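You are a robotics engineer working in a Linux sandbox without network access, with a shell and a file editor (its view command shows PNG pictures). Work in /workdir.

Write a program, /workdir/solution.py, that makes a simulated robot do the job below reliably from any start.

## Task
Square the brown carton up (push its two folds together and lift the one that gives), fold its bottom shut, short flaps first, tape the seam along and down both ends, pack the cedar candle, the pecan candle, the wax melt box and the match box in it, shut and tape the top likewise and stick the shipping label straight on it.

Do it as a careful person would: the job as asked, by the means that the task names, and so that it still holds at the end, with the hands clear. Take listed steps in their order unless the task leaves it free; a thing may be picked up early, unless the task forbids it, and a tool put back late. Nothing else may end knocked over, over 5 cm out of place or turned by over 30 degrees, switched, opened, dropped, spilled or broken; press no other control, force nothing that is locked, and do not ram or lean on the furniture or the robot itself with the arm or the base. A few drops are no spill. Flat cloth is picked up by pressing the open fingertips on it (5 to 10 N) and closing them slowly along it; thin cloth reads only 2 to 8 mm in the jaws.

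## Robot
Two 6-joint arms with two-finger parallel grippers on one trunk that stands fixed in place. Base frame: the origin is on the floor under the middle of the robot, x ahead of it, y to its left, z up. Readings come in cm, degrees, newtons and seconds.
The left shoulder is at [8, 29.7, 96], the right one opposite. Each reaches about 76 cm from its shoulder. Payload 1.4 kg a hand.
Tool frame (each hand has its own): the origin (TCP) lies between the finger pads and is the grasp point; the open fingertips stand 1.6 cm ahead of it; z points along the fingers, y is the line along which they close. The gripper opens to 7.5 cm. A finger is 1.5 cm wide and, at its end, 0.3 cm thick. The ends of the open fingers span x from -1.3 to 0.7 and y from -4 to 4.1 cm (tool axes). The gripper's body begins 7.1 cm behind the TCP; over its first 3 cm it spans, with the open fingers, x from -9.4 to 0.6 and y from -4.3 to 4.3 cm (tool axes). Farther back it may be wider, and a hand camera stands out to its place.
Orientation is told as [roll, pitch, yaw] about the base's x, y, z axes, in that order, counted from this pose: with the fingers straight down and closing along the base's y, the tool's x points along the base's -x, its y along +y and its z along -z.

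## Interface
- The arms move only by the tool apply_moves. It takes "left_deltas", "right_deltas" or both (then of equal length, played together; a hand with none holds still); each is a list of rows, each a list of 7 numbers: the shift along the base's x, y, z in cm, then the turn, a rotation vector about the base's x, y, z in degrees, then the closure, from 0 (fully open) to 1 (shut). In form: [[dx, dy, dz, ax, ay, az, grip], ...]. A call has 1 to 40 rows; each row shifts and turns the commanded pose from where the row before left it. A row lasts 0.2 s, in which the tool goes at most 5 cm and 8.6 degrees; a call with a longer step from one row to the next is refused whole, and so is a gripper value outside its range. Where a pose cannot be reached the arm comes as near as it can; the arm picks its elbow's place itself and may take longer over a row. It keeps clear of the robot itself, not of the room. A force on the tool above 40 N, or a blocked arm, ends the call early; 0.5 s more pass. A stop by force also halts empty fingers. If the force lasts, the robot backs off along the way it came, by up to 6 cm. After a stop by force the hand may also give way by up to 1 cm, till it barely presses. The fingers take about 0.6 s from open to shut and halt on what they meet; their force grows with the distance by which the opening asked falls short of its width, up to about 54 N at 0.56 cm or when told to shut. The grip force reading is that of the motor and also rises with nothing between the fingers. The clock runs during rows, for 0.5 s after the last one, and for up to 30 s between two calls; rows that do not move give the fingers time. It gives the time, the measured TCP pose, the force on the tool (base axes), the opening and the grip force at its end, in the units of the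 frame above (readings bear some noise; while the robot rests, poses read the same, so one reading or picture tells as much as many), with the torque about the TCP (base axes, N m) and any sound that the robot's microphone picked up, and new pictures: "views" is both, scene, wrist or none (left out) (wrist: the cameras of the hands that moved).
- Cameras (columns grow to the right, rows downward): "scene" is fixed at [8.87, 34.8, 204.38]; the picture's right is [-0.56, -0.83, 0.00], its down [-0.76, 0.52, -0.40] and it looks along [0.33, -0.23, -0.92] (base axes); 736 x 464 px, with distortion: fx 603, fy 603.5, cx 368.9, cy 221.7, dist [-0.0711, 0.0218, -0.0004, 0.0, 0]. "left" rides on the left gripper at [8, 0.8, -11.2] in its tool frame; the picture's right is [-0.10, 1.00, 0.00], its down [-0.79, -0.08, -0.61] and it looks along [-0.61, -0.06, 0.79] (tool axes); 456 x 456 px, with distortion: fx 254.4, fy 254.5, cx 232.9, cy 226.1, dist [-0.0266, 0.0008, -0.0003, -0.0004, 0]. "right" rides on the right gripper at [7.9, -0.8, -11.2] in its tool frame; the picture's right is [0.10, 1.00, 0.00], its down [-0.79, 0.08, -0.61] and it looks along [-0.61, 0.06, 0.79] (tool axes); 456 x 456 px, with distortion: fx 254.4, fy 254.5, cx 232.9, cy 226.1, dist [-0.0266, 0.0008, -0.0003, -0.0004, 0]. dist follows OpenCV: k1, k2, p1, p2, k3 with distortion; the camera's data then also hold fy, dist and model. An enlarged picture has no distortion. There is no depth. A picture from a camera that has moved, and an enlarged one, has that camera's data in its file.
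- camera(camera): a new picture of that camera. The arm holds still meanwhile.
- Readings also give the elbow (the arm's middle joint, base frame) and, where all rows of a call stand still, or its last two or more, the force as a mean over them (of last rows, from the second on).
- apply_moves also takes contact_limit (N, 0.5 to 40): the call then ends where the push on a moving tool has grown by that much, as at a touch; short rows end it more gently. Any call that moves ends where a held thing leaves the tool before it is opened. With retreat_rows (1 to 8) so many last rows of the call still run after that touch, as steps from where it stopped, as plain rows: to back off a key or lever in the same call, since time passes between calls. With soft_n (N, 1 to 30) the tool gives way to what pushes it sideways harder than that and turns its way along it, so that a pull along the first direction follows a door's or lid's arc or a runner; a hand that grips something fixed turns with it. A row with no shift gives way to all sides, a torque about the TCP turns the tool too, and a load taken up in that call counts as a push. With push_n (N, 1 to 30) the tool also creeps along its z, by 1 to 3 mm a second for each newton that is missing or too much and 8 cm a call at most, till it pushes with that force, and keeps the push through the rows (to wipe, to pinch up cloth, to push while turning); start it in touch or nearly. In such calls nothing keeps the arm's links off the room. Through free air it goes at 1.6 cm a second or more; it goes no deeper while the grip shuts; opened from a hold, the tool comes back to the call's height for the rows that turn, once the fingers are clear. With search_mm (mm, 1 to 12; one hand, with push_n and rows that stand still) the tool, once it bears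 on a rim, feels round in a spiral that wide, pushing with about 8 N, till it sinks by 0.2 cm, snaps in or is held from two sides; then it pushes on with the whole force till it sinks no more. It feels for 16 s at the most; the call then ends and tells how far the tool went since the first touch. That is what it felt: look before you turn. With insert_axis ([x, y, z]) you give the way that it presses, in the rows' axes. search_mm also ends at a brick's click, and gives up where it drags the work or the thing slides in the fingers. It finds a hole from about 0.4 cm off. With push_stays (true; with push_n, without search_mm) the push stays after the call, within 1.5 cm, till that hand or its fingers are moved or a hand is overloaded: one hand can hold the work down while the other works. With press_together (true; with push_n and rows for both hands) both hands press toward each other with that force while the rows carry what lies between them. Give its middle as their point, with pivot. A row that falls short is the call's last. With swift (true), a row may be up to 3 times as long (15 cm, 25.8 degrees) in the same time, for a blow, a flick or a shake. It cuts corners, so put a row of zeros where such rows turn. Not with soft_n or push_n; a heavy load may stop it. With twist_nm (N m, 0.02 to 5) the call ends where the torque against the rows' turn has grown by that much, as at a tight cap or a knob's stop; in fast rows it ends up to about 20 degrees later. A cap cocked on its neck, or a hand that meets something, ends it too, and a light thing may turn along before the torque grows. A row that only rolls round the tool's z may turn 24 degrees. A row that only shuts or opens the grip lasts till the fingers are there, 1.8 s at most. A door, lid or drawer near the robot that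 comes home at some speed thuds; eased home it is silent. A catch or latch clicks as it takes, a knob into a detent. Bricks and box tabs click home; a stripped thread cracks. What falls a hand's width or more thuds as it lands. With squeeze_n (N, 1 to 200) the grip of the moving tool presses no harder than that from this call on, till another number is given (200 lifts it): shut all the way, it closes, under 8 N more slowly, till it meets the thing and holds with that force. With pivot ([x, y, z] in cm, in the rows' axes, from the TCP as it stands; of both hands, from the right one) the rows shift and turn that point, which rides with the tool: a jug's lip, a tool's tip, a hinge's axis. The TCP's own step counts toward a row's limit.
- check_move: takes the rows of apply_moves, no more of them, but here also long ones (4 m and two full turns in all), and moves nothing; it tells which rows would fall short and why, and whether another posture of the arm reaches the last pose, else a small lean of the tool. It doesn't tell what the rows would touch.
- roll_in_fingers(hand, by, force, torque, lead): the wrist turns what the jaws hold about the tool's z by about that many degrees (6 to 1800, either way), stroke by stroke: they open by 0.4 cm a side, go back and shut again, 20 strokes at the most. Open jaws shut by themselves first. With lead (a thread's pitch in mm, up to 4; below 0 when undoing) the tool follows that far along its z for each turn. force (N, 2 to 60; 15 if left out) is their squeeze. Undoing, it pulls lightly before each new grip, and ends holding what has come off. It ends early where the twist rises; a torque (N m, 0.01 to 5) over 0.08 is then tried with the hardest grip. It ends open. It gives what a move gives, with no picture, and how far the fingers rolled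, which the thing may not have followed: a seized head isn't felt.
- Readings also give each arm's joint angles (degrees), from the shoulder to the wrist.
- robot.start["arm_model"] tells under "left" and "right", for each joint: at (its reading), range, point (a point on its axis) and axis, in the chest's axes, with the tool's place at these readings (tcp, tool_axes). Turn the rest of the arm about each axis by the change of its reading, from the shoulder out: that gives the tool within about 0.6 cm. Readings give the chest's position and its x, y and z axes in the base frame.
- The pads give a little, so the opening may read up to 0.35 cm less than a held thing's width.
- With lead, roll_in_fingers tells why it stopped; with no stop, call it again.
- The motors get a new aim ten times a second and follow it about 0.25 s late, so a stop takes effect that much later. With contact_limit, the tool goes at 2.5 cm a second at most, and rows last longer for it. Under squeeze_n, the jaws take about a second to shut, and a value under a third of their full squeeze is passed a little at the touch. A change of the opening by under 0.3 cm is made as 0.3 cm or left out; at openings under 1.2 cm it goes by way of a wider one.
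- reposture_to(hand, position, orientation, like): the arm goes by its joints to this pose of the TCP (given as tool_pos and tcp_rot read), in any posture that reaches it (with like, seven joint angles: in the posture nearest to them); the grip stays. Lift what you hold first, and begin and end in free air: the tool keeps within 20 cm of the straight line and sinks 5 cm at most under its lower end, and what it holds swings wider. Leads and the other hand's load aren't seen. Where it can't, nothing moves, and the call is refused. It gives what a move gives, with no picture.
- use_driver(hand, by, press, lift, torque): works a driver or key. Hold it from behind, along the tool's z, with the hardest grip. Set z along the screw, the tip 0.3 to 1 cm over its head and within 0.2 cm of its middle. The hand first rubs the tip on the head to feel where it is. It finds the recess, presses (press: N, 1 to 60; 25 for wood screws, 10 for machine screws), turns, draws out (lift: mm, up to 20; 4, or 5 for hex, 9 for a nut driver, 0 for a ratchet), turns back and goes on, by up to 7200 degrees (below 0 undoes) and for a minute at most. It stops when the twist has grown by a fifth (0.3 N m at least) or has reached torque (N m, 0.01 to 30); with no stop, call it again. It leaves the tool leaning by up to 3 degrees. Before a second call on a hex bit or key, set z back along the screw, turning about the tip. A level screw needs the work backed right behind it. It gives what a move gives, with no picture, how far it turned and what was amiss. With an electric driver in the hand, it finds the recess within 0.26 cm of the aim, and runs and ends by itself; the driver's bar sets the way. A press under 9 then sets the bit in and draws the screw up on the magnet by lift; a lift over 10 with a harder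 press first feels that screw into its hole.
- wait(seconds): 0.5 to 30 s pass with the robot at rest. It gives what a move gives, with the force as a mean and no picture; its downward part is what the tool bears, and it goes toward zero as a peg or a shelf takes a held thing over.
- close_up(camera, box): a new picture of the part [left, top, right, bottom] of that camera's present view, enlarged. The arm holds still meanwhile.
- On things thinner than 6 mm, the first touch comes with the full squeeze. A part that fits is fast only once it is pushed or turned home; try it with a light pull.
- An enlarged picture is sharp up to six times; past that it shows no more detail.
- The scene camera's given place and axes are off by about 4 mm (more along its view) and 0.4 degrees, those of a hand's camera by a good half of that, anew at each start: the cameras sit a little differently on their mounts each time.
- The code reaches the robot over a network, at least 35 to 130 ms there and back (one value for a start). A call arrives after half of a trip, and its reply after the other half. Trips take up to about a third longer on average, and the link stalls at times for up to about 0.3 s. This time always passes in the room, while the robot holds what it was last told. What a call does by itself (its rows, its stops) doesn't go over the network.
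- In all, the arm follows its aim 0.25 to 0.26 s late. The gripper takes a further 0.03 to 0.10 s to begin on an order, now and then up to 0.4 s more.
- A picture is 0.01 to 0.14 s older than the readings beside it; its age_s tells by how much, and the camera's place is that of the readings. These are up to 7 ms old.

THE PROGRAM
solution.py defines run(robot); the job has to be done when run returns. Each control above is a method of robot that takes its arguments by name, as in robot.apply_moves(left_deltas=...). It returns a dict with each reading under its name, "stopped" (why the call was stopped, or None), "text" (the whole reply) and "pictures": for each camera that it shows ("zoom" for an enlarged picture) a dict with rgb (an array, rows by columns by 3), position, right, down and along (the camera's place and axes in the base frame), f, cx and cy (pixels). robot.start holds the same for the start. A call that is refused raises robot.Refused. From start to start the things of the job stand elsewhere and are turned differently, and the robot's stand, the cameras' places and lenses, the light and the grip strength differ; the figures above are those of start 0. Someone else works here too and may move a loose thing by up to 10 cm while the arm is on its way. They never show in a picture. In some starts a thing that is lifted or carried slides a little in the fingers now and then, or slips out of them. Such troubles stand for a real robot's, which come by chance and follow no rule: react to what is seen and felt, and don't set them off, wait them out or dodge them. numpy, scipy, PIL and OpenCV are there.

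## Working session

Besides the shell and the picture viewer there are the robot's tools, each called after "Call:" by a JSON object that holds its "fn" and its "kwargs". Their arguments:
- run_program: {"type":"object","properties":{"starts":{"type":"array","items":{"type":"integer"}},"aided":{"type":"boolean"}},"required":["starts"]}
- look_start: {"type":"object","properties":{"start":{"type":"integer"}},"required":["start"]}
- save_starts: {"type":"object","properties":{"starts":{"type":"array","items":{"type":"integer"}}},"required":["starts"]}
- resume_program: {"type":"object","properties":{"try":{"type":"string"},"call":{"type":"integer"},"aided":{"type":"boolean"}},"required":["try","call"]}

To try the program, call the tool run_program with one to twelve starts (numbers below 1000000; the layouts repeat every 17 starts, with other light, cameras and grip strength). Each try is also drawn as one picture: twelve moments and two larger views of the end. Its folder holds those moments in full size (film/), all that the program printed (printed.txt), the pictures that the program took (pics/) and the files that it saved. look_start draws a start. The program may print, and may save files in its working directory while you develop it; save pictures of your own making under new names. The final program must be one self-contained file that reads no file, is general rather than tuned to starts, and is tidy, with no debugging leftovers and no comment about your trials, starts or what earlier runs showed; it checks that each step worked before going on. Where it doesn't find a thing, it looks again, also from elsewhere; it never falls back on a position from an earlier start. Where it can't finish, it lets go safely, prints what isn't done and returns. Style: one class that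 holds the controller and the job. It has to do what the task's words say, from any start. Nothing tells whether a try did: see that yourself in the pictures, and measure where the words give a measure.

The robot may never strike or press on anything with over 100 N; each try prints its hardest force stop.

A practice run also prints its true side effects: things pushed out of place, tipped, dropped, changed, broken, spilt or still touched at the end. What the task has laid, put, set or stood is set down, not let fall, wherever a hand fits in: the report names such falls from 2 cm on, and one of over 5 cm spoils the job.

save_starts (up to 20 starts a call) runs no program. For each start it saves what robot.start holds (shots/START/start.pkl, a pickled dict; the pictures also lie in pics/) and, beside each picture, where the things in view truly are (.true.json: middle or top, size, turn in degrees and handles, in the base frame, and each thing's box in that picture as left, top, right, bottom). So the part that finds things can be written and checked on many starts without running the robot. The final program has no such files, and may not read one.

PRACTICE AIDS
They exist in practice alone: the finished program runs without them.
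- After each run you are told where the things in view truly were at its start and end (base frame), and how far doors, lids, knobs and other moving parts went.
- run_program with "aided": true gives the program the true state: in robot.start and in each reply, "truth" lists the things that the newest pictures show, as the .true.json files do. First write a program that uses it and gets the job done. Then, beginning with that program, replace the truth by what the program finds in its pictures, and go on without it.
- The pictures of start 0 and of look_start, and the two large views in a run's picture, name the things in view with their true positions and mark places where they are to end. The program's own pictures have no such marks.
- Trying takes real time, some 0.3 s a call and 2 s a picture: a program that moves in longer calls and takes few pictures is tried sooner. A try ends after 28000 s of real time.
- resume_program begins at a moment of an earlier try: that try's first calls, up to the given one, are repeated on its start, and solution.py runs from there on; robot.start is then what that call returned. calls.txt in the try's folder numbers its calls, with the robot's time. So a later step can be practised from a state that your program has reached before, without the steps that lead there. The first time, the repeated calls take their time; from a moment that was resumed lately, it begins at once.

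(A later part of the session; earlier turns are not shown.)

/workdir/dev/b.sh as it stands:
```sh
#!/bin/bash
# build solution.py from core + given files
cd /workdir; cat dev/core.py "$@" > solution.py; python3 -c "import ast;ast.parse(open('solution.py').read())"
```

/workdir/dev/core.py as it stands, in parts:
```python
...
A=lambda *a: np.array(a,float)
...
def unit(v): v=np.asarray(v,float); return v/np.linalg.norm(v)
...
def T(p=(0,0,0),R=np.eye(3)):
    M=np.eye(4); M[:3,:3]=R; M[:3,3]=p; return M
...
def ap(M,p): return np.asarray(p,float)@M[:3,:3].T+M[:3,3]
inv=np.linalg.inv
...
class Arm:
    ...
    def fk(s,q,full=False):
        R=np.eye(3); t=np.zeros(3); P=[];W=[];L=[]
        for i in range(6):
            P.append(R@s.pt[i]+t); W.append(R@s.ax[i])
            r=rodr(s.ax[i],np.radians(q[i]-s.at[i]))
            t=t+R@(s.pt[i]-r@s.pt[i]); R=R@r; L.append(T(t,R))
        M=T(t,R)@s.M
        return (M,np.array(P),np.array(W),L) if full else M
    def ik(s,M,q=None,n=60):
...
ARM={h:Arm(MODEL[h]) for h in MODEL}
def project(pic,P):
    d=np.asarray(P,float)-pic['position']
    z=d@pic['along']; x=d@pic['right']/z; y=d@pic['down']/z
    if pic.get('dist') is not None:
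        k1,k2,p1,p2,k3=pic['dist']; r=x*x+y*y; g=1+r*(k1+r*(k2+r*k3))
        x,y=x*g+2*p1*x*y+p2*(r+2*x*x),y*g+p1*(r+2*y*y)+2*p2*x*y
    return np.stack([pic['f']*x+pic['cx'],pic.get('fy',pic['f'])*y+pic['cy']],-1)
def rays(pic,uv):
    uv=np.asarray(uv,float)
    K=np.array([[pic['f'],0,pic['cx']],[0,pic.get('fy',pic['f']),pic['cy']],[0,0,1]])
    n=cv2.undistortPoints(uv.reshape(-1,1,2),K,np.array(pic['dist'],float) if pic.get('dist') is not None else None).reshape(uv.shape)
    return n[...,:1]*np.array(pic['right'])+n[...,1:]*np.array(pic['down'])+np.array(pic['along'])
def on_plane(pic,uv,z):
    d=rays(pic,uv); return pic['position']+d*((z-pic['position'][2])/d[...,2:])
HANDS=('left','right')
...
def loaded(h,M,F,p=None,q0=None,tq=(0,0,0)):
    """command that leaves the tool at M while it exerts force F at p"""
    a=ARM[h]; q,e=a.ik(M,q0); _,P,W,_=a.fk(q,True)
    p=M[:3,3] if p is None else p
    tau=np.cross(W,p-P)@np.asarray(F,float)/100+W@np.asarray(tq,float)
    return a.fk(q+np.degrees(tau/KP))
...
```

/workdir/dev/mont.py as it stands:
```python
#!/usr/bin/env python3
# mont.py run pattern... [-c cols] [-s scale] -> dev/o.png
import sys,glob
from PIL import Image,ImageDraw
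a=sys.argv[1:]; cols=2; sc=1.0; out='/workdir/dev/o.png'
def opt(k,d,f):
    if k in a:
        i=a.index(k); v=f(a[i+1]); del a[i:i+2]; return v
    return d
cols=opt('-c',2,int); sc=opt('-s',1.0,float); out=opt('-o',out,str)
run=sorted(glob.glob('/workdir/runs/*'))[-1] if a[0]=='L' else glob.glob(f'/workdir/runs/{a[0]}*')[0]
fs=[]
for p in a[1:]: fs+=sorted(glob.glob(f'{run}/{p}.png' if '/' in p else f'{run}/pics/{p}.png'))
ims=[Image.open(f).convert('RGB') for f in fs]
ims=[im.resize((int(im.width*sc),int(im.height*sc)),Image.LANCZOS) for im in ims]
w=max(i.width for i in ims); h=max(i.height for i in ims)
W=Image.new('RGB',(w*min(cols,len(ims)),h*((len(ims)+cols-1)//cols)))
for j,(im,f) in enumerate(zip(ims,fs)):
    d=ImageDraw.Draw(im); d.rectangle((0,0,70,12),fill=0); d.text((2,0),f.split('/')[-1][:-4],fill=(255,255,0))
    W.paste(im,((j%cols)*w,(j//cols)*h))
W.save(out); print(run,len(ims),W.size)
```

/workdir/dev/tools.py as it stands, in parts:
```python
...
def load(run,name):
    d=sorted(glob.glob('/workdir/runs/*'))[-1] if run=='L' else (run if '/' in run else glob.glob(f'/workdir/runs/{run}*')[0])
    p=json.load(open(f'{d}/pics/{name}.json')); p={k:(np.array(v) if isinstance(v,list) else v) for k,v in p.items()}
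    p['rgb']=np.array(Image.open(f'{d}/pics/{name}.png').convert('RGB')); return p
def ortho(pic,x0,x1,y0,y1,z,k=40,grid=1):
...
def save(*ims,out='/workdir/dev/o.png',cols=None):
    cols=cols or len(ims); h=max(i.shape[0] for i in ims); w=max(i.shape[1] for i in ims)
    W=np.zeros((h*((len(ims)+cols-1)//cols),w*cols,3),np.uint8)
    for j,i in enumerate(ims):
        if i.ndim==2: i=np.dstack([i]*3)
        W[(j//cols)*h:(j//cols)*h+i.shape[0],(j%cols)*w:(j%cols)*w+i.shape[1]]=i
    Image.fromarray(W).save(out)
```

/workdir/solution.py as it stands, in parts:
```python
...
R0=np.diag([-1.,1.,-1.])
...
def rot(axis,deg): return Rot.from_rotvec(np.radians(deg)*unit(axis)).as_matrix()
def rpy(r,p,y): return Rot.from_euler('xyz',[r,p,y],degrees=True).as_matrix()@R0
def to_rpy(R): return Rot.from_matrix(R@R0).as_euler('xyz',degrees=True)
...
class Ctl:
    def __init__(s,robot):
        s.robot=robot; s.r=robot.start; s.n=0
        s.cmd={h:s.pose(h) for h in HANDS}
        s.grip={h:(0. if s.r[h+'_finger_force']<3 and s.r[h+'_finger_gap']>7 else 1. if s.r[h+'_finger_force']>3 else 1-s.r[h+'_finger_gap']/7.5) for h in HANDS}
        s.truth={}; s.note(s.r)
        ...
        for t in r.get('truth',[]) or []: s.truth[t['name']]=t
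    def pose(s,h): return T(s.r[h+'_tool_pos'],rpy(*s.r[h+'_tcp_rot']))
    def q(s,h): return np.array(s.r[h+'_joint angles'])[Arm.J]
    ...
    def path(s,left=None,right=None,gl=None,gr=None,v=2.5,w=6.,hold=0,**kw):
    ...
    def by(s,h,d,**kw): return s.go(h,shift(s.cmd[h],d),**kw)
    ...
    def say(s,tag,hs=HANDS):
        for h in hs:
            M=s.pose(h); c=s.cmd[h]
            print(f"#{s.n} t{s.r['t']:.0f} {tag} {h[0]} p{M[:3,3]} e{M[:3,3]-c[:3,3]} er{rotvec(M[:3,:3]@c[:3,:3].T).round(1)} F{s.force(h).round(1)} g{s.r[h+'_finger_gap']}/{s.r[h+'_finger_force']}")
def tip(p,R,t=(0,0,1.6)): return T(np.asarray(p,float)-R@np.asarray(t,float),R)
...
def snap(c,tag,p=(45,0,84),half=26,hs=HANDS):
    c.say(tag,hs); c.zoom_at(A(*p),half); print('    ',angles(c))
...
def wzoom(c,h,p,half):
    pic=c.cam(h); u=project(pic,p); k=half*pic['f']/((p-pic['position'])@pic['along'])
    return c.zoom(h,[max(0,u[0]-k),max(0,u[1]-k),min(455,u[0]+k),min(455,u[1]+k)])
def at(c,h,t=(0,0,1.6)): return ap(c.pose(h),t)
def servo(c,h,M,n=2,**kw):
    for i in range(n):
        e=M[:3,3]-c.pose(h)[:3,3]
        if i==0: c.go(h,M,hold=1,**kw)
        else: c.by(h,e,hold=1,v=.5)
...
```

Call:
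{"fn": "run_program", "kwargs": {"starts": [9], "aided": true}}

```text
start 9: the program ran to its end; ended at 23 s after 26 calls; force stops 0; side effects: none; picture: runs/010_start9/film.png
truly, at the start (base frame, cm): brown carton middle [36.5, 6.6, 76.2], turned -102.0 degrees; cedar candle middle [45.5, 34.4, 78.3], turned -91.0 degrees; brown carton inside top [32.1, 7.5, 83.6], turned -102.0 degrees; pecan candle middle [37.5, 25.6, 78.3], turned -91.0 degrees; wax melt box middle [45.5, 25.4, 77.8], turned -91.0 degrees; match box middle [37.5, 34.7, 77.5], turned -91.0 degrees; shipping label middle [39.3, -30.5, 83.5], turned -116.0 degrees; brown carton back bottom flap middle [25.0, -5.8, 77.1], turned to 0.0 degrees (shut 90.0, open 0.0); brown carton back wall middle [33.6, -7.6, 77.1], turned to 178.0 degrees (shut 90.0, open 0.0); brown carton front bottom flap middle [27.9, 8.4, 76.2], turned to 0.0 degrees (shut 90.0, open 0.0); brown carton left bottom flap middle [29.0, 11.5, 76.8], turned to 0.0 degrees (shut 90.0, open 0.0); brown carton back top flap middle [42.2, -9.3, 77.1], turned to 0.0 degrees (shut 90.0, open 0.0); brown carton left wall middle [37.2, 9.8, 76.8], turned to 2.0 degrees (shut 90.0, open 0.0); order tray middle [41.4, 30.0, 76.6], turned -91.0 degrees; brown carton front top flap middle [45.1, 4.9, 76.2], turned to 0.0 degrees (shut 90.0, open 0.0); brown carton left top flap middle [45.4, 8.1, 76.8], turned to 0.0 degrees (shut 90.0, open 0.0)
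truly, at the end (base frame, cm): brown carton middle [36.5, 6.6, 76.2], turned -102.0 degrees; cedar candle middle [45.5, 34.4, 78.3], turned -91.0 degrees; brown carton inside top [32.1, 7.5, 83.6], turned -102.0 degrees; pecan candle middle [37.5, 25.6, 78.3], turned -91.0 degrees; wax melt box middle [45.5, 25.4, 77.8], turned -91.0 degrees; match box middle [37.5, 34.7, 77.5], turned -91.0 degrees; shipping label middle [39.3, -30.5, 83.5], turned -116.0 degrees; brown carton front bottom flap middle [27.9, 8.4, 76.2], turned to 0.0 degrees (shut 90.0, open 0.0); brown carton left bottom flap middle [29.0, 11.5, 76.8], turned to 0.0 degrees (shut 90.0, open 0.0); brown carton left wall middle [37.2, 9.8, 76.8], turned to 2.0 degrees (shut 90.0, open 0.0); brown carton right wall middle [32.9, -10.8, 76.4], turned to 2.0 degrees (shut 90.0, open 0.0); brown carton back bottom flap middle [25.0, -5.8, 77.1], turned to 0.0 degrees (shut 90.0, open 0.0); brown carton back wall middle [33.6, -7.6, 77.1], turned to 178.0 degrees (shut 90.0, open 0.0); brown carton right bottom flap middle [24.7, -9.1, 76.4], turned to -0.0 degrees (shut 90.0, open 0.0); label feeder middle [41.7, -31.6, 79.7], turned -116.0 degrees; brown carton back top flap middle [42.2, -9.3, 77.1], turned to 0.0 degrees (shut 90.0, open 0.0)
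truly, parts that move: brown carton back bottom flap turns from 90 (shut) to 0 (open) degrees: 0 at the start, 0 to 0 on the way, 0 at the end; brown carton back wall turns from 90 (shut) to 0 (open) degrees: 178 at the start, 178 to 178 on the way, 178 at the end; brown carton front bottom flap turns from 90 (shut) to 0 (open) degrees: 0 at the start, 0 to 0 on the way, 0 at the end; brown carton left bottom flap turns from 90 (shut) to 0 (open) degrees: 0 at the start, 0 to 0 on the way, 0 at the end; brown carton back top flap turns from 90 (shut) to 0 (open) degrees: 0 at the start, 0 to 0 on the way, 0 at the end; brown carton left wall turns from 90 (shut) to 0 (open) degrees: 2 at the start, 2 to 2 on the way, 2 at the end; brown carton front top flap turns from 90 (shut) to 0 (open) degrees: 0 at the start, 0 to 0 on the way, 0 at the end; brown carton left top flap turns from 90 (shut) to 0 (open) degrees: 0 at the start, 0 to 0 on the way, 0 at the end
  STOP None [('left ', "row 6 (row 6: the arm would meet the robot's body; short by 1.2 cm and 0.0 degrees)")]
#2 touch |l tip[23.1 8.2 80 ] r[20 -1 -101] F[2 -0 0] g0.0 |r tip[31.7 -17.6 84.8] r[55 0 -13] F[-7 -6 20] g7.4
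3.9537044856023584 5.735008951973228
#5 up |l tip[22.9 8.9 80.6] r[19 1 -102] F[-1 0 -1] g0.0
#6 fw |l tip[24.5 8.3 81.2] r[20 0 -102] F[-1 2 1] g0.0
  STOP None [('left ', "row 5 (row 5: the arm would meet the robot's body; short by 0.4 cm and 0.0 degrees)")]
#9 dn |l tip[24.7 8 79.7] r[21 0 -102] F[-1 0 2] g0.0
#14 z1 |l tip[24.7 8 79.7] r[21 0 -102] F[0 -1 1] g0.0 |r tip[32.9 -15.3 83.9] r[51 -3 -12] F[-1 -4 7] g7.5
     bbf=0 btf=0 bw=178 fbf=0 lbf=0 lw=2 rbf=-0 rtf=-0 rw=2
#17 z2 |l tip[24.7 8 79.7] r[21 0 -102] F[-0 0 2] g0.0 |r tip[32 -14.8 83.9] r[50 -1 -11] F[0 -0 -0] g7.5
     bbf=0 brown[36.5, 6.6, 76.2]y-102t0 btf=0 bw=178 fbf=0 lbf=0 lw=2 rbf=-0 rw=2
#19 z3 |l tip[24.7 8 79.7] r[21 0 -102] F[-2 1 0] g0.0 |r tip[31.4 -14.4 84.7] r[50 0 -11] F[-1 -0 -1] g7.5
     bbf=0 brown[36.5, 6.6, 76.2]y-102t0 btf=0 bw=178 fbf=0 lbf=0 lw=2 rbf=-0 rw=2
#21 z4 |l tip[24.7 8 79.7] r[21 0 -102] F[-0 0 1] g0.0 |r tip[31.4 -14.2 85.7] r[50 0 -11] F[-1 -0 -2] g7.5
     bbf=0 brown[36.5, 6.6, 76.2]y-102t0 btf=0 bw=178 fbf=0 lbf=0 lw=2 rbf=-0 rw=2
#23 z5 |l tip[24.7 8 79.7] r[21 0 -102] F[-1 0 1] g0.0 |r tip[31.4 -14.1 86.6] r[50 0 -11] F[0 1 -2] g7.5
     bbf=0 brown[36.5, 6.6, 76.2]y-102t0 btf=0 bw=178 fbf=0 lbf=0 lw=2 rbf=-0 rw=2
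#25 rel |l tip[24.7 8 79.7] r[21 0 -102] F[-0 0 0] g0.0 |r tip[30.5 -18.6 86.7] r[48 0 -11] F[0 1 -0] g7.5
     bbf=0 brown[36.5, 6.6, 76.2]y-102t0 btf=0 bw=178 fbf=0 lbf=0 lw=2 rbf=-0 rw=2
```

```bash
cd /workdir; dev/mont.py L '*zoom' -c 3 -s 0.6
```

```text
/workdir/runs/010_start9 9 (1323, 828)
```

View /workdir/dev/o.png

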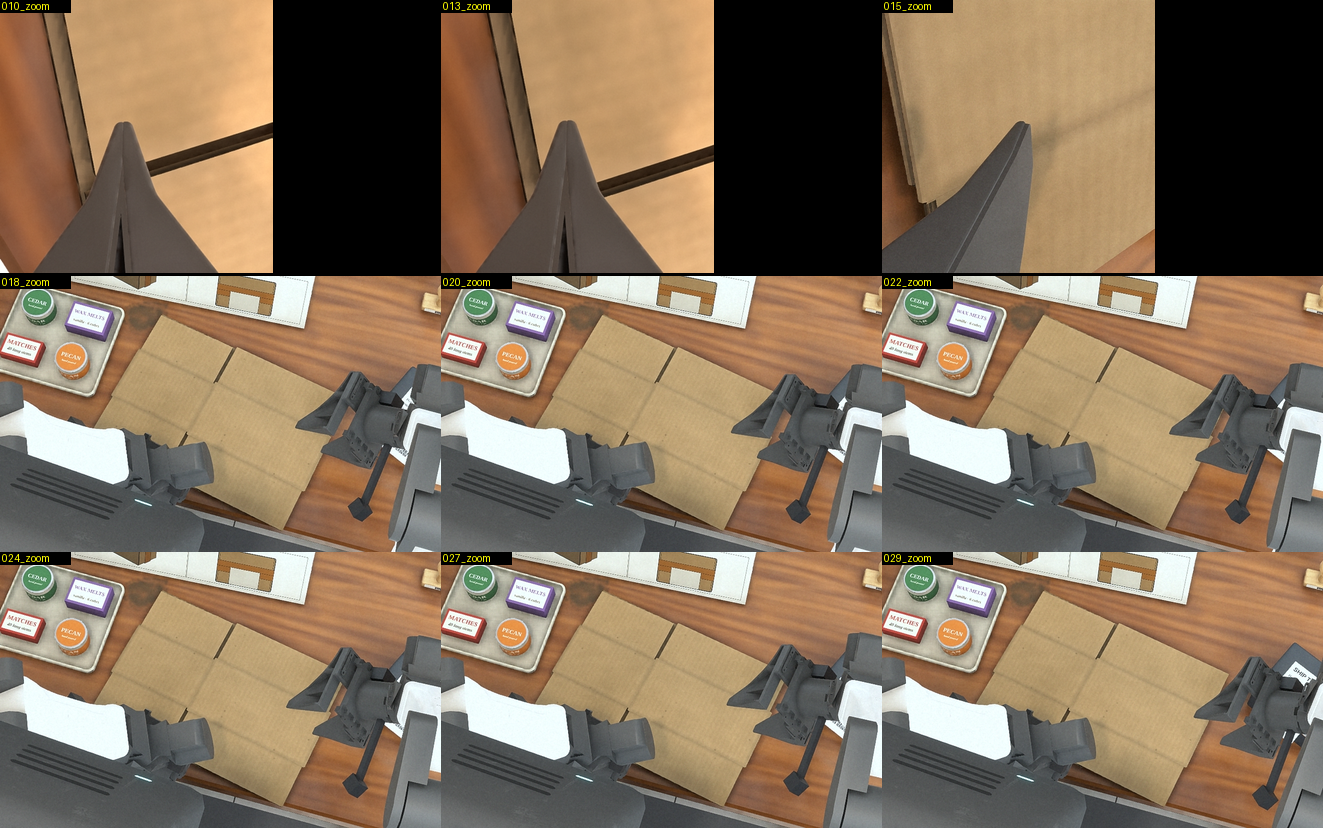

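```bash
cd /workdir/dev; python3 - <<'E'
from tools import *
p=load('002','001_scene'); q=load('/workdir/shots/8','000_scene'); r=load('/workdir/shots/14','000_scene')
save(ortho(p,20,100,-60,85,76,8,5),ortho(q,-20,30,-60,60,89.3,8,5),cols=1)
def tri(obs):
    Am=np.zeros((3,3));b=np.zeros(3)
    for pic,uv,off in obs:
        d=unit(rays(pic,A(*uv))); Pm=np.eye(3)-np.outer(d,d); Am+=Pm; b+=Pm@(pic['position']-off)
    return np.linalg.solve(Am,b)
s0=load('/workdir/shots/0','000_scene')
for n,a,b in (('bl',(261,231),(387,608-464)),('br',(407,143),(522,764-464)),('tl',(202,124),(460,470-464)),('tr',(375,32),(650,588-464))):
    b=(b[0],b[1])
    print(n,tri([(s0,a,A(0,0,0)),(r,b,A(-10,-5,0))]),on_plane(s0,A(*a),76))
E
```

```text
bl [69.84 24.76 70.62] [67.27 25.18 76.  ]
br [ 70.84 -19.37  68.89] [ 67.33 -16.44  76.  ]
tl [85.11 24.96 97.56] [100.98  22.86  76.  ]
tr [ 85.6  -19.01  98.73] [100.55 -29.73  76.  ]
```

View /workdir/dev/o.png

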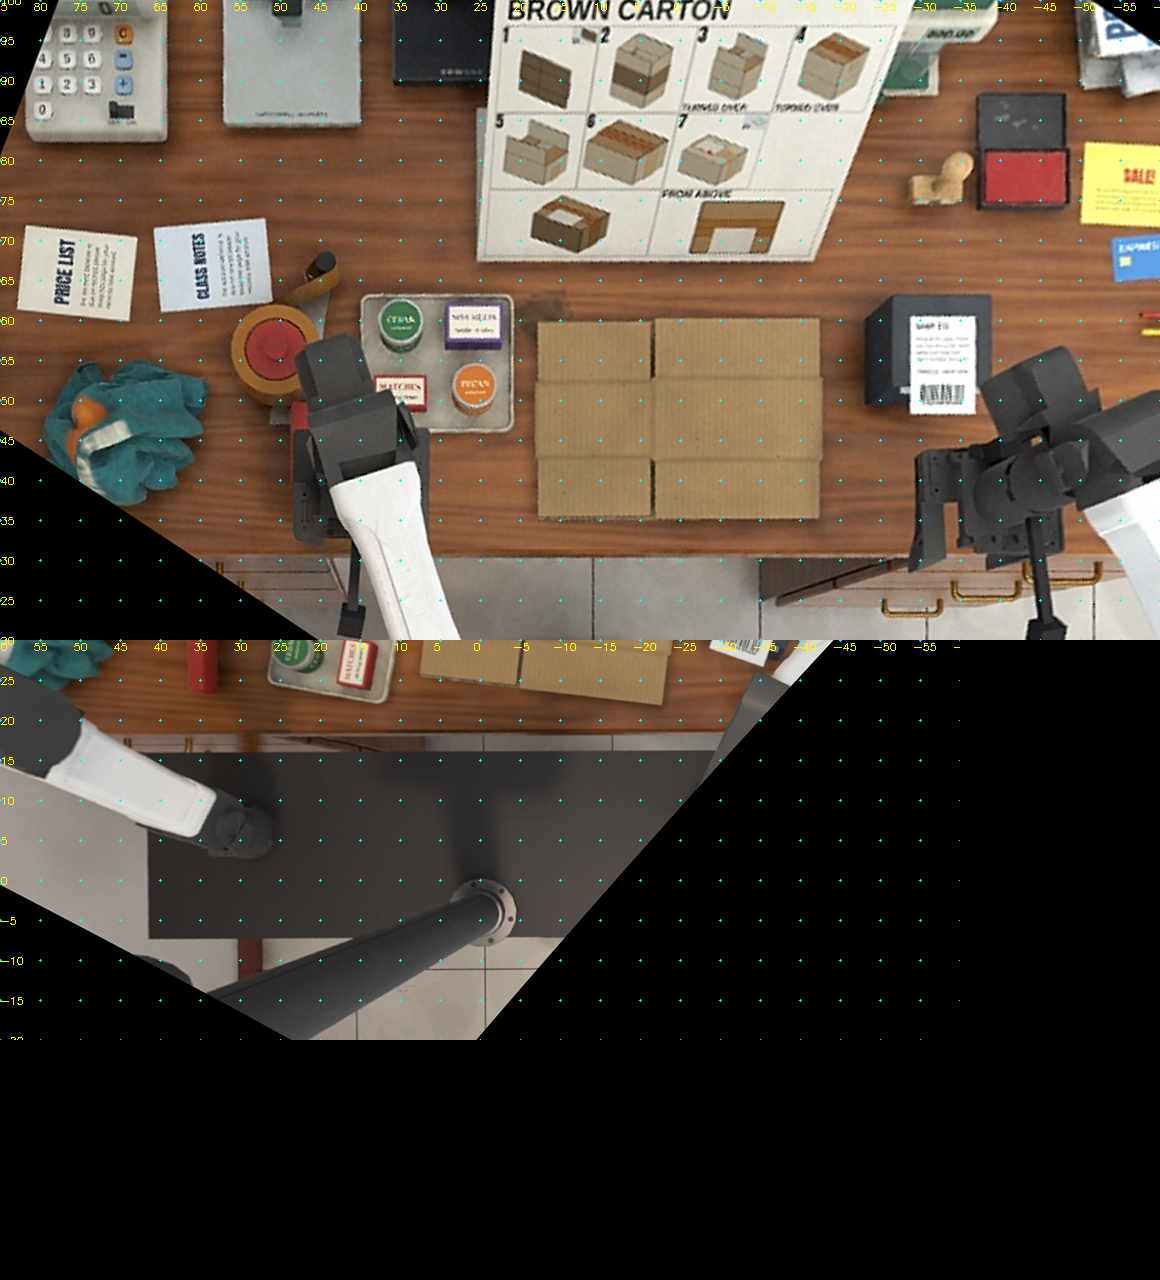

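```bash
cd /workdir; cat >> dev/core.py <<'E'
def hand_spheres(g,side):
    S=[]
    for s in (-1,1):
        y=lambda d: s*(g/2+d)
        S+=[(x,y(.15),1.35,.25) for x in (-.35,.35)]+[(x,y(.3),0,.35) for x in (.25,-.6,-1.3)]
        S+=[(x,y(.55),-2,.6) for x in (0,-1.5,-3)]+[(x,y(1.1),-4.3,1) for x in (-.4,-2.5,-4.5)]
        S+=[(x,y(1.9),-5.8,1) for x in (-.4,-3,-6,-8.5)]
    S+=[(x,y,-7.5,1.3) for x in (-.6,-4.4,-8.2) for y in (-3.1,0,3.1)]
    S+=[(-8.3,0,-9.5,1.5),(-4.4,0,-10.5,3),(-4.4,0,-13.5,3.1),(-4.4,0,-16.6,3.3)]
    S+=[(1,side*.4,-11.5,.7),(3,side*.5,-11.5,.7),(5.5,side*.6,-11.5,.7),(8.7,side*.8,-11.8,1.8)]
    return np.array(S)
NF=24
def arm_spheres(h,q,g):
    a=ARM[h]; M,P,W,L=a.fk(q,True)
    S=hand_spheres(g,1 if h=='left' else -1); S[:,:3]=ap(M,S[:,:3])
    w=ap(M,(-4.4,0,-16.6)); k=unit(P[4]-w); f=unit(P[3]-P[2]); n=np.cross(f,W[2])
    e=P[2]+n*5.8+f*1.4
    o=[(*(w+k*5.3),3.7),(*((w+k*4+P[3])/2),3.7),(*P[3],4.4),(*P[2],5),(*e,4.6)]
    o+=[(*(e+(P[3]-e)*t),3.9) for t in (.2,.4,.6,.8)]+[(*(P[2]+(P[1]-P[2])*t),3.9) for t in (.2,.4,.6)]
    return np.vstack([S,o])
def box_gap(S,M,half):
    d=np.abs(ap(inv(M),S[:,:3]))-half
    return np.linalg.norm(np.maximum(d,0),axis=1)+np.minimum(d.max(1),0)-S[:,3]
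def sph_gap(S,Q): return (np.linalg.norm(S[:,None,:3]-Q[None,:,:3],axis=2)-S[:,None,3]-Q[None,:,3]).min(1)
PLATE=(T((4.5,0,87.8)),A(11.5,41.5,1.5))
E
cat >> dev/tools.py <<'E'
def truth_of(i):
    Tt={}
    for c in ['scene','left','right']:
        for t in json.load(open(f'/workdir/shots/{i}/pics/000_{c}.true.json'))['things']: Tt[t['name']]=t
    return Tt
def draw_spheres(im,pic,S,col=(0,255,0)):
    for s in S:
        u=project(pic,s[:3]); z=(s[:3]-pic['position'])@pic['along']
        cv2.circle(im,(int(u[0]),int(u[1])),max(1,int(s[3]*pic['f']/z)),col,1,cv2.LINE_AA)
E
cd dev; python3 - <<'E'
from tools import *
ims=[]
for i in (14,11,6):
    d=pickle.load(open(f'/workdir/shots/{i}/start.pkl','rb')); p=d['pictures']['scene']; im=p['rgb'].copy()
    for h in HANDS: draw_spheres(im,p,arm_spheres(h,np.array(d[h+'_joint angles'])[Arm.J],7.5))
    ims.append(im)
p=load('004','010_zoom'); im=p['rgb'].copy(); M=pickle.load(open('/workdir/runs/004_start3/gp.pkl','rb'))[2]
draw_spheres(im,p,arm_spheres('left',ARM['left'].ik(M)[0],0)); ims.append(im)
save(*ims,cols=2)
E
```

```text
(no output)
```

View /workdir/dev/o.png

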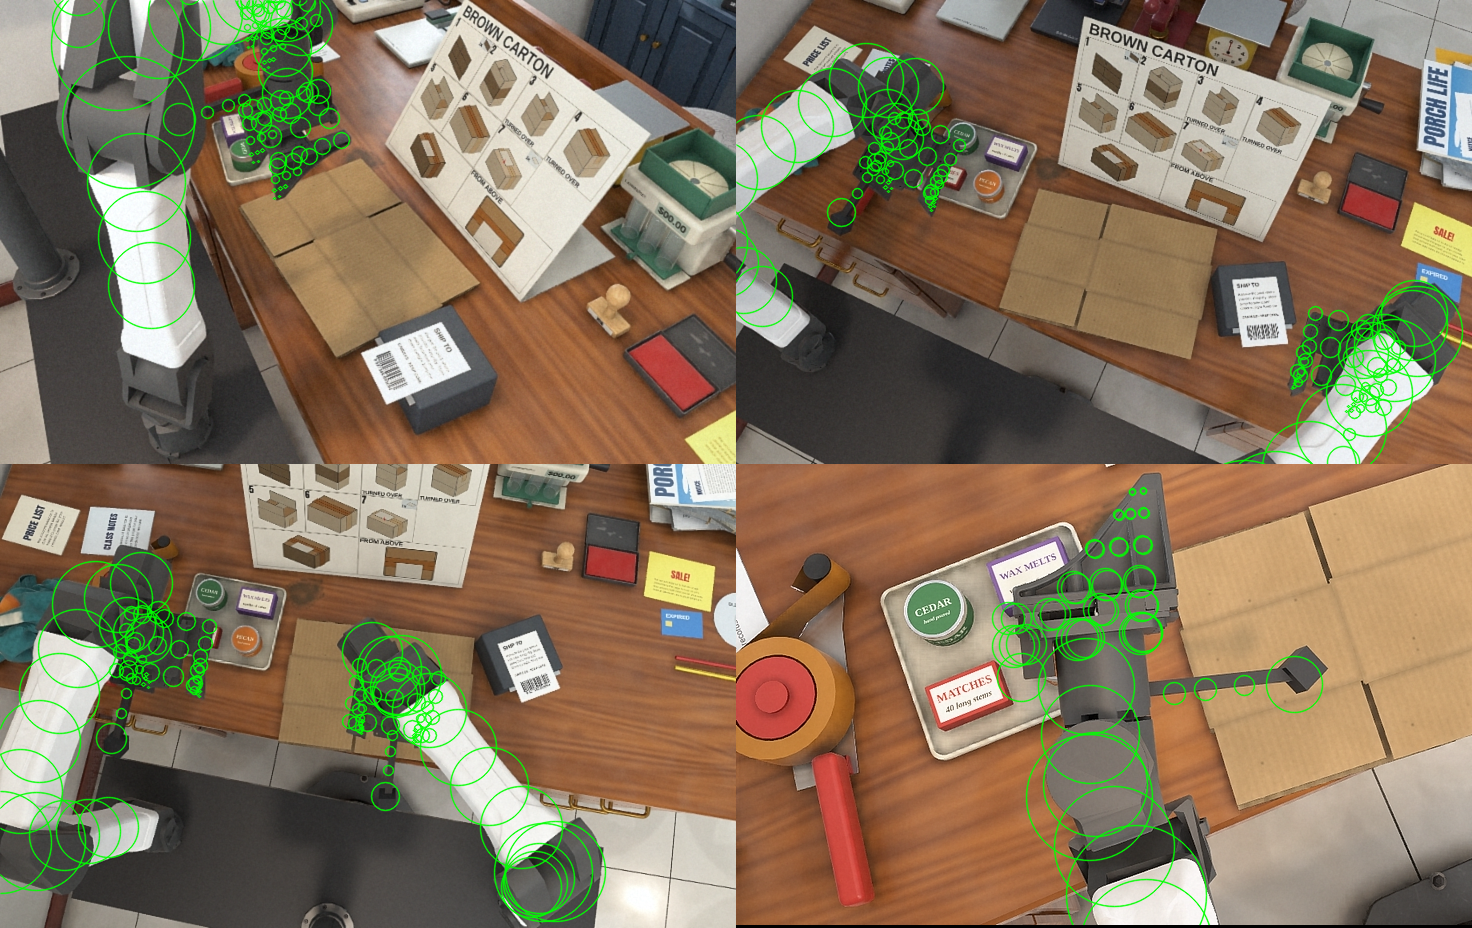

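```bash
cd /workdir; cat > dev/dry.py <<'E'
#!/usr/bin/env python3
"""kinematic dry run of solution.py: dry.py start"""
import sys,io,contextlib; sys.path.insert(0,'/workdir/dev')
from tools import *
OFF={0:(0,0),1:(-10,-5),2:(5,-5),3:(5,5),4:(0,5),5:(5,-5),6:(-5,0),7:(-5,0),8:(-10,-5),9:(-10,0),10:(0,-5),11:(-5,-5),12:(-5,5),13:(-5,5),14:(-10,-5),15:(0,-5),16:(0,10)}
def obstacles(i):
    Tt=truth_of(i); ox,oy=OFF[i]; O={'plate':PLATE}
    l=Tt['shipping label']; Rl=rot(Z,l['yaw']+90); f=A(*l['centre'])+Rl@A(2.6,0,0)
    O['feeder']=(T((f[0],f[1],79.75),Rl),A(5.9,6,3.75)); O['label']=(T(l['centre'],Rl),A(5.7,3.8,.1))
    its=[Tt[n] for n in('cedar candle','pecan candle','wax melt box','match box')]
    for t in its: O[t['name']]=(T(t['centre'],rot(Z,t['yaw'])),A(*t['size'])/2)
    tc=np.mean([x['centre'] for x in its],0); O['tray']=(T((tc[0],tc[1],76.6),rot(Z,its[0]['yaw'])),A(9.5,8.5,.6))
    O['board']=(T((66.6+ox+7.5,4+oy,76+12.5),rot(Y,31)),A(.3,21,14.6))
    return O
class Dry:
    class Refused(Exception): pass
    def __init__(s,i,skip=()):
        s.start=pickle.load(open(f'/workdir/shots/{i}/start.pkl','rb')); s.start['truth']=list(truth_of(i).values())
        s.O={k:v for k,v in obstacles(i).items() if k not in skip}; s.n=0; s.r=dict(s.start)
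        s.M={h:T(s.start[h+'_tool_pos'],rpy(*s.start[h+'_tcp_rot'])) for h in HANDS}
        s.q={h:np.array(s.start[h+'_joint angles'])[Arm.J] for h in HANDS}; s.g={h:7.5 for h in HANDS}; s.msg=[]
    def check(s,W,hs):
        S={h:arm_spheres(h,s.q[h],s.g[h]) for h in HANDS}
        def w(k,v,lim):
            if v<lim: W[k]=min(W.get(k,99),round(float(v),1))
        for h in hs:
            for k,b in s.O.items(): w(h[0]+':'+k,box_gap(S[h][:-3],*b).min(),2 if k=='plate' else 1)
            w(h[0]+':table',(S[h][NF*0+12+12:,2]-S[h][24:,3])[np.r_[0:8,32:len(S[h])-24]].min()-76,.5)
            a=ARM[h]; m=np.minimum(s.q[h]-a.lo,a.hi-s.q[h]); w(h[0]+f':j{m.argmin()}',m.min(),3)
        w('arms',sph_gap(S['left'],S['right']).min(),1.5)
    def reply(s):
        r=dict(s.r); r['stopped']=None
        for h in HANDS:
            r[h+'_tool_pos']=list(s.M[h][:3,3]); r[h+'_tcp_rot']=list(to_rpy(s.M[h][:3,:3])); r[h+'_joint angles']=list(np.insert(s.q[h],2,0)); r[h+'_finger_gap']=s.g[h]
        r['pictures']=dict(s.start['pictures'],zoom=s.start['pictures']['scene']); return r
    def apply_moves(s,left_deltas=None,right_deltas=None,**kw):
        s.n+=1; D={h:d for h,d in zip(HANDS,(left_deltas,right_deltas)) if d}; W={}
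        for i in range(len(next(iter(D.values())))):
            for h,d in D.items():
                r=d[i]; assert np.linalg.norm(r[:3])<=5 and np.linalg.norm(r[3:6])<=8.6
                s.M[h]=T(s.M[h][:3,3]+r[:3],Rot.from_rotvec(r[3:6],degrees=True).as_matrix()@s.M[h][:3,:3]); s.g[h]=7.5*(1-r[6])
                s.q[h],e=ARM[h].ik(s.M[h],s.q[h])
                if e>.1: W[h[0]+':REACH']=max(W.get(h[0]+':REACH',0),round(e,1))
            s.check(W,D)
        if W: s.msg.append(f'call {s.n} {W}')
        return s.reply()
    def reposture_to(s,hand,position,orientation,like=None):
        s.n+=1; s.M[hand]=T(position,rpy(*orientation)); s.q[hand],e=ARM[hand].ik(s.M[hand],None if like is None else np.array(like)[Arm.J])
        if e>.1: s.msg.append(f'call {s.n} repost REACH {e:.1f}')
        return s.reply()
    def camera(s,**k): s.n+=1; return s.reply()
    close_up=wait=camera
if __name__=='__main__':
    import os; os.chdir('/tmp'); ns={}; exec(open('/workdir/solution.py').read(),ns)
    d=Dry(int(sys.argv[1]))
    try:
        with contextlib.redirect_stdout(io.StringIO()): ns['run'](d)
    finally: print('\n'.join(d.msg) or 'clear', f'({d.n} calls)')
E
chmod +x dev/dry.py
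cat > dev/e3.py <<'E'
def run(robot):
    c=Ctl(robot)
    C=T((46.2,3.0,76),rot(Z,-2)); Rc=C[:3,:3]; u=Rc[:,1]
    P=lambda v,y,z: ap(C,(v,y,z)); Q=lambda p: ap(inv(C),p)
    RL=Rc@rot(Y,-20)@rot(Z,-90)@R0; RR=Rc@rot(Z,-35)@rot(X,50)@R0
    tl=(0,-.3,1.6); tr=(-.6,-3.75,1.6)
    c.path(left=tip(P(-13.5,-1,10),RL),right=tip(P(-4,-27,14),RR,tr),gl=1,gr=0)
    c.path(left=tip(P(-13.5,-1,-1.3),RL),right=tip(P(-4,-27,-1.3),RR,tr),v=1.5,hold=2); c.say('touch')
    zl=Q(at(c,'left'))[2]; zr=Q(at(c,'right',tr))[2]; print(zl,zr)
    c.path(right=tip(P(-4,-24.2,zr-.5),RR,tr),v=.5,hold=1)
    servo(c,'left',tip(P(-13.5,-1,zl+.9),RL)); c.say('up',['left'])
    c.by('left',Rc@A(1.7,0,0),v=.4,hold=1); c.say('fw',['left']); wzoom(c,'left',at(c,'left'),3)
    c.by('left',A(0,0,-2.2),v=.5,hold=1); c.say('dn',['left']); wzoom(c,'left',at(c,'left'),3)
    wzoom(c,'right',at(c,'right',tr),3)
    for z in (1.5,3,5):
        c.path(right=tip(P(-4,-24.2+z*z/29,zr+z),RR,tr),v=.5,hold=1); snap(c,f'z{z}',(45,-3,80))
    c.path(right=tip(P(-4,-28,zr+z),RR,tr),v=1.5,hold=5); snap(c,f'rel',(45,-3,80))
E
dev/b.sh dev/e3.py; dev/dry.py 5
```

```text
call 2 {'r:label': -1.0}
call 3 {'r:label': -0.8}
call 14 {'r:label': 0.2}
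call 17 {'r:label': 0.6}
call 19 {'r:label': 0.9}
call 21 {'r:label': -0.6} (22 calls)
```

```bash
cd /workdir; sed -i 's/rot(Z,-35)/rot(Z,-52)/; s/P(-4,/P(-4.5,/g; s/,-27,/,-26,/g; s/,-28,/,-27,/' dev/e3.py; dev/b.sh dev/e3.py; dev/dry.py 5
```

```text
clear (22 calls)
```

Call:
{"fn": "run_program", "kwargs": {"starts": [5], "aided": true}}

```text
start 5: the program ran to its end; ended at 23 s after 22 calls; force stops 0; side effects: order carton front bottom is still touched; picture: runs/011_start5/film.png
truly, at the start (base frame, cm): brown carton middle [46.2, 3.0, 76.2], turned -92.0 degrees; cedar candle middle [62.0, 29.4, 78.3], turned -91.0 degrees; brown carton inside top [41.7, 3.2, 83.6], turned -92.0 degrees; pecan candle middle [54.0, 20.6, 78.3], turned -91.0 degrees; wax melt box middle [62.0, 20.4, 77.8], turned -91.0 degrees; match box middle [54.0, 29.7, 77.5], turned -91.0 degrees; shipping label middle [49.3, -35.9, 83.5], turned -118.0 degrees; brown carton back bottom flap middle [36.8, -11.1, 77.1], turned to 0.0 degrees (shut 90.0, open 0.0); brown carton back wall middle [45.6, -11.5, 77.1], turned to 178.0 degrees (shut 90.0, open 0.0); brown carton front bottom flap middle [37.5, 3.4, 76.2], turned to 0.0 degrees (shut 90.0, open 0.0); brown carton left bottom flap middle [38.0, 6.6, 76.8], turned to 0.0 degrees (shut 90.0, open 0.0); brown carton left wall middle [46.3, 6.3, 76.8], turned to 2.0 degrees (shut 90.0, open 0.0); brown carton back top flap middle [54.3, -11.8, 77.1], turned to 0.0 degrees (shut 90.0, open 0.0); brown carton front top flap middle [55.0, 2.6, 76.2], turned to 0.0 degrees (shut 90.0, open 0.0); brown carton left top flap middle [54.7, 5.9, 76.8], turned to 0.0 degrees (shut 90.0, open 0.0);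 teal t-shirt middle [49.1, 63.9, 79.1], its own corners (two of the hem, then the upper outer ends) [[45.9, 62.8, 76.9], [48.5, 62.2, 76.1], [54.9, 55.3, 76.1], [46.4, 73.9, 76.2]], the middle of its top edge [53.4, 65.6, 76.2], 21% lying open
truly, at the end (base frame, cm): brown carton middle [46.9, 3.5, 76.2], turned -94.0 degrees; cedar candle middle [62.0, 29.4, 78.3], turned -91.0 degrees; brown carton inside top [42.5, 3.8, 83.6], turned -94.0 degrees; pecan candle middle [54.0, 20.6, 78.3], turned -91.0 degrees; wax melt box middle [62.0, 20.4, 77.8], turned -91.0 degrees; match box middle [54.0, 29.7, 77.5], turned -91.0 degrees; shipping label middle [49.3, -35.9, 83.5], turned -118.0 degrees; brown carton front bottom flap middle [38.2, 4.0, 76.2], turned to -0.1 degrees (shut 90.0, open 0.0); brown carton left bottom flap middle [38.8, 7.3, 76.8], turned to 0.1 degrees (shut 90.0, open 0.0); brown carton right bottom flap middle [37.5, -13.7, 76.4], turned to -0.0 degrees (shut 90.0, open 0.0); brown carton back bottom flap middle [37.3, -10.4, 77.1], turned to 0.3 degrees (shut 90.0, open 0.0); brown carton left wall middle [47.1, 6.7, 76.8], turned to 2.0 degrees (shut 90.0, open 0.0); brown carton back wall middle [46.0, -11.0, 77.1], turned to 178.0 degrees (shut 90.0, open 0.0); label feeder middle [51.6, -37.1, 79.7], turned -118.0 degrees; brown carton back top flap middle [54.8, -11.5, 77.1], turned to 0.0 degrees (shut 90.0, open 0.0); brown carton front top flap middle [55.7, 2.9, 76.2], turned to 0.1 degrees (shut 90.0, open 0.0)
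truly, parts that move: brown carton back bottom flap turns from 90 (shut) to 0 (open) degrees: 0 at the start, 0 to 0.3 on the way, 0.3 at the end; brown carton back wall turns from 90 (shut) to 0 (open) degrees: 178 at the start, 174.8 to 178 on the way, 178 at the end; brown carton front bottom flap turns from 90 (shut) to 0 (open) degrees: 0 at the start, -0.2 to 0 on the way, -0.1 at the end; brown carton left bottom flap turns from 90 (shut) to 0 (open) degrees: 0 at the start, -0.1 to 0.1 on the way, 0.1 at the end; brown carton left wall turns from 90 (shut) to 0 (open) degrees: 2 at the start, 2 to 5.2 on the way, 2 at the end; brown carton back top flap turns from 90 (shut) to 0 (open) degrees: 0 at the start, 0 to 0 on the way, 0 at the end; brown carton front top flap turns from 90 (shut) to 0 (open) degrees: 0 at the start, 0 to 0.1 on the way, 0.1 at the end; brown carton left top flap turns from 90 (shut) to 0 (open) degrees: 0 at the start, 0 to 0 on the way, 0 at the end
#2 touch |l tip[32.8 2.2 75.1] r[20 -1 -92] F[0 -0 0] g0.0 |r tip[42.6 -20.8 78.2] r[51 -0 -54] F[-3 -2 6] g7.5
-0.8523654373877463 -0.7242570223020266
#5 up |l tip[32.7 2.6 76 ] r[19 0 -92] F[-1 -1 -1] g0.0
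#6 fw |l tip[34.5 2 76.9] r[20 -0 -92] F[-1 2 0] g0.0
#9 dn |l tip[34.6 1.9 76.4] r[20 -0 -92] F[-3 1 10] g0.0
#14 z1.5 |l tip[34.6 1.9 76.4] r[20 -0 -92] F[-5 1 8] g0.0 |r tip[42.6 -19.5 79.1] r[49 -0 -55] F[2 -1 -3] g7.5
     bbf=0 brown[46.9, 3.4, 76.2]y-94t0 btf=0 bw=175 fbf=-0 ftf=0 lbf=0 lw=5 rw=5
#17 z3 |l tip[34.6 1.9 76.4] r[20 -0 -92] F[-3 1 8] g0.0 |r tip[42.6 -19.2 80.8] r[50 -0 -54] F[1 0 -2] g7.5
     bbf=0 brown[46.9, 3.5, 76.2]y-94t0 btf=0 bw=178 fbf=-0 ftf=0 lbf=0 ltf=0 lw=2
#19 z5 |l tip[34.6 1.9 76.4] r[21 -0 -92] F[-4 1 9] g0.0 |r tip[42.2 -18.3 82.6] r[50 0 -54] F[-0 0 -1] g7.5
     bbf=0 brown[46.9, 3.5, 76.2]y-94t0 btf=0 bw=178 fbf=-0 ftf=0 lbf=0 ltf=0 lw=2
#21 rel |l tip[34.6 1.9 76.4] r[21 -0 -92] F[-3 2 8] g0.0 |r tip[42.1 -21.7 82.6] r[49 1 -55] F[-0 1 -1] g7.5
     bbf=0 brown[46.9, 3.5, 76.2]y-94t0 btf=0 bw=178 fbf=-0 ftf=0 lbf=0 ltf=0 lw=2
```

```bash
cd /workdir; dev/mont.py L '*zoom' -c 4 -s 0.55
```

```text
/workdir/runs/011_start5 7 (1616, 506)
```

View /workdir/dev/o.png

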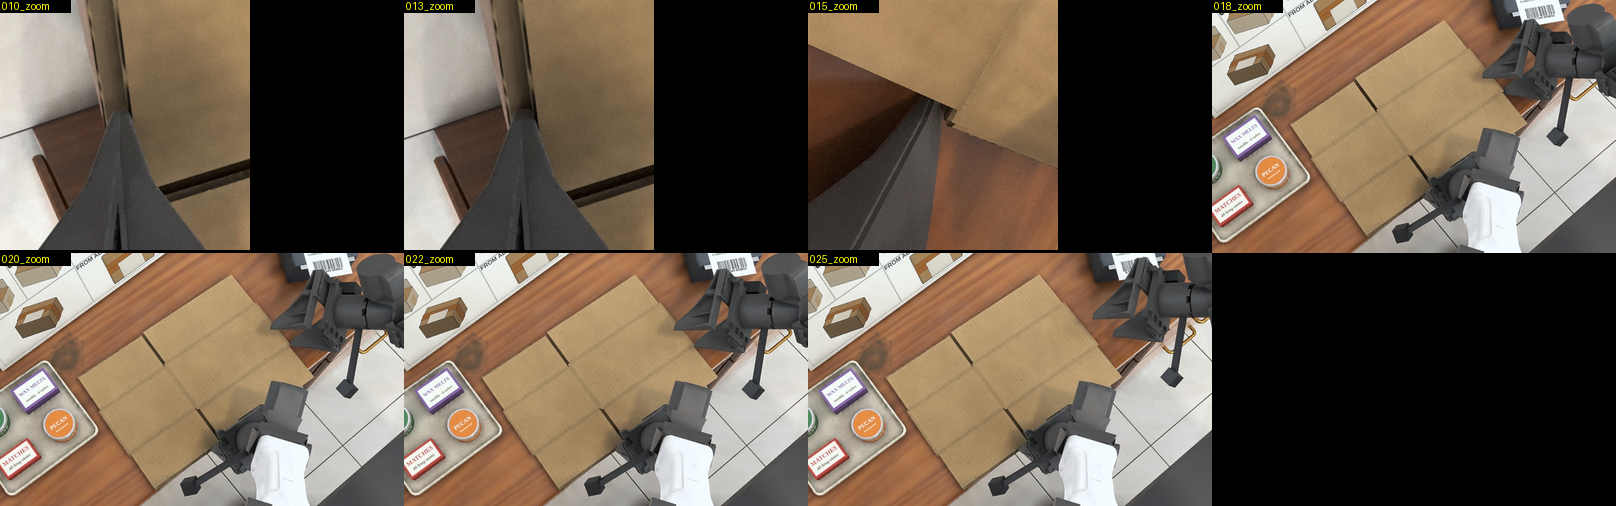

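```bash
cd /workdir; cat > dev/e3.py <<'E'
def run(robot):
    c=Ctl(robot)
    C=T((46.2,3.0,76),rot(Z,-2)); Rc=C[:3,:3]; u=Rc[:,1]
    P=lambda v,y,z: ap(C,(v,y,z)); Q=lambda p: ap(inv(C),p)
    lw=lambda: c.truth['brown carton left wall']['now']
    RL=Rc@rot(X,-27)@rot(Y,-5)@R0; RR=Rc@rot(X,0)@rot(Y,-5)@R0
    c.path(left=tip(P(0,11.5,10),RL),right=tip(P(0,-26.5,12),RR),gl=1,gr=1)
    c.path(left=tip(P(0,11.5,-1.5),RL),right=tip(P(0,-26.5,-1.5),RR),v=1.5,hold=2); c.say('touch')
    zl=Q(at(c,'left'))[2]; zr=Q(at(c,'right'))[2]; print(zl,zr)
    pl=P(0,11.2,zl); pr=P(0,-25,zr)
    for F,z in ((3,0),(6,0),(6,1.5),(10,1.5),(15,1.5),(20,1.5),(25,1.5)):
        pr=P(0,-24.6,zr+z)
        ok=c.path(left=loaded('left',tip(pl,RL),-F*u-10*Z,pl),right=loaded('right',tip(pr,RR),F*u,pr),v=.7,w=2,hold=2)
        snap(c,f'F{F}',(45,-3,80))
        if not ok or lw()>6: break
    wzoom(c,'left',at(c,'left'),3);wzoom(c,'right',at(c,'right'),3)
E
dev/b.sh dev/e3.py; dev/dry.py 5
```

```text
call 2 {'l:pecan candle': -0.5, 'l:tray': -0.1}
call 3 {'l:pecan candle': -2.5, 'l:tray': -1.0, 'l:table': -0.3}
call 6 {'l:pecan candle': -2.5, 'l:tray': -0.8, 'l:table': -0.2}
call 8 {'l:pecan candle': -2.4, 'l:tray': -0.8, 'l:table': 0.0}
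call 10 {'l:pecan candle': -2.3, 'l:tray': -0.7, 'l:table': 0.1}
call 12 {'l:pecan candle': -1.1, 'l:tray': 0.3}
call 14 {'l:pecan candle': 0.9} (21 calls)
```

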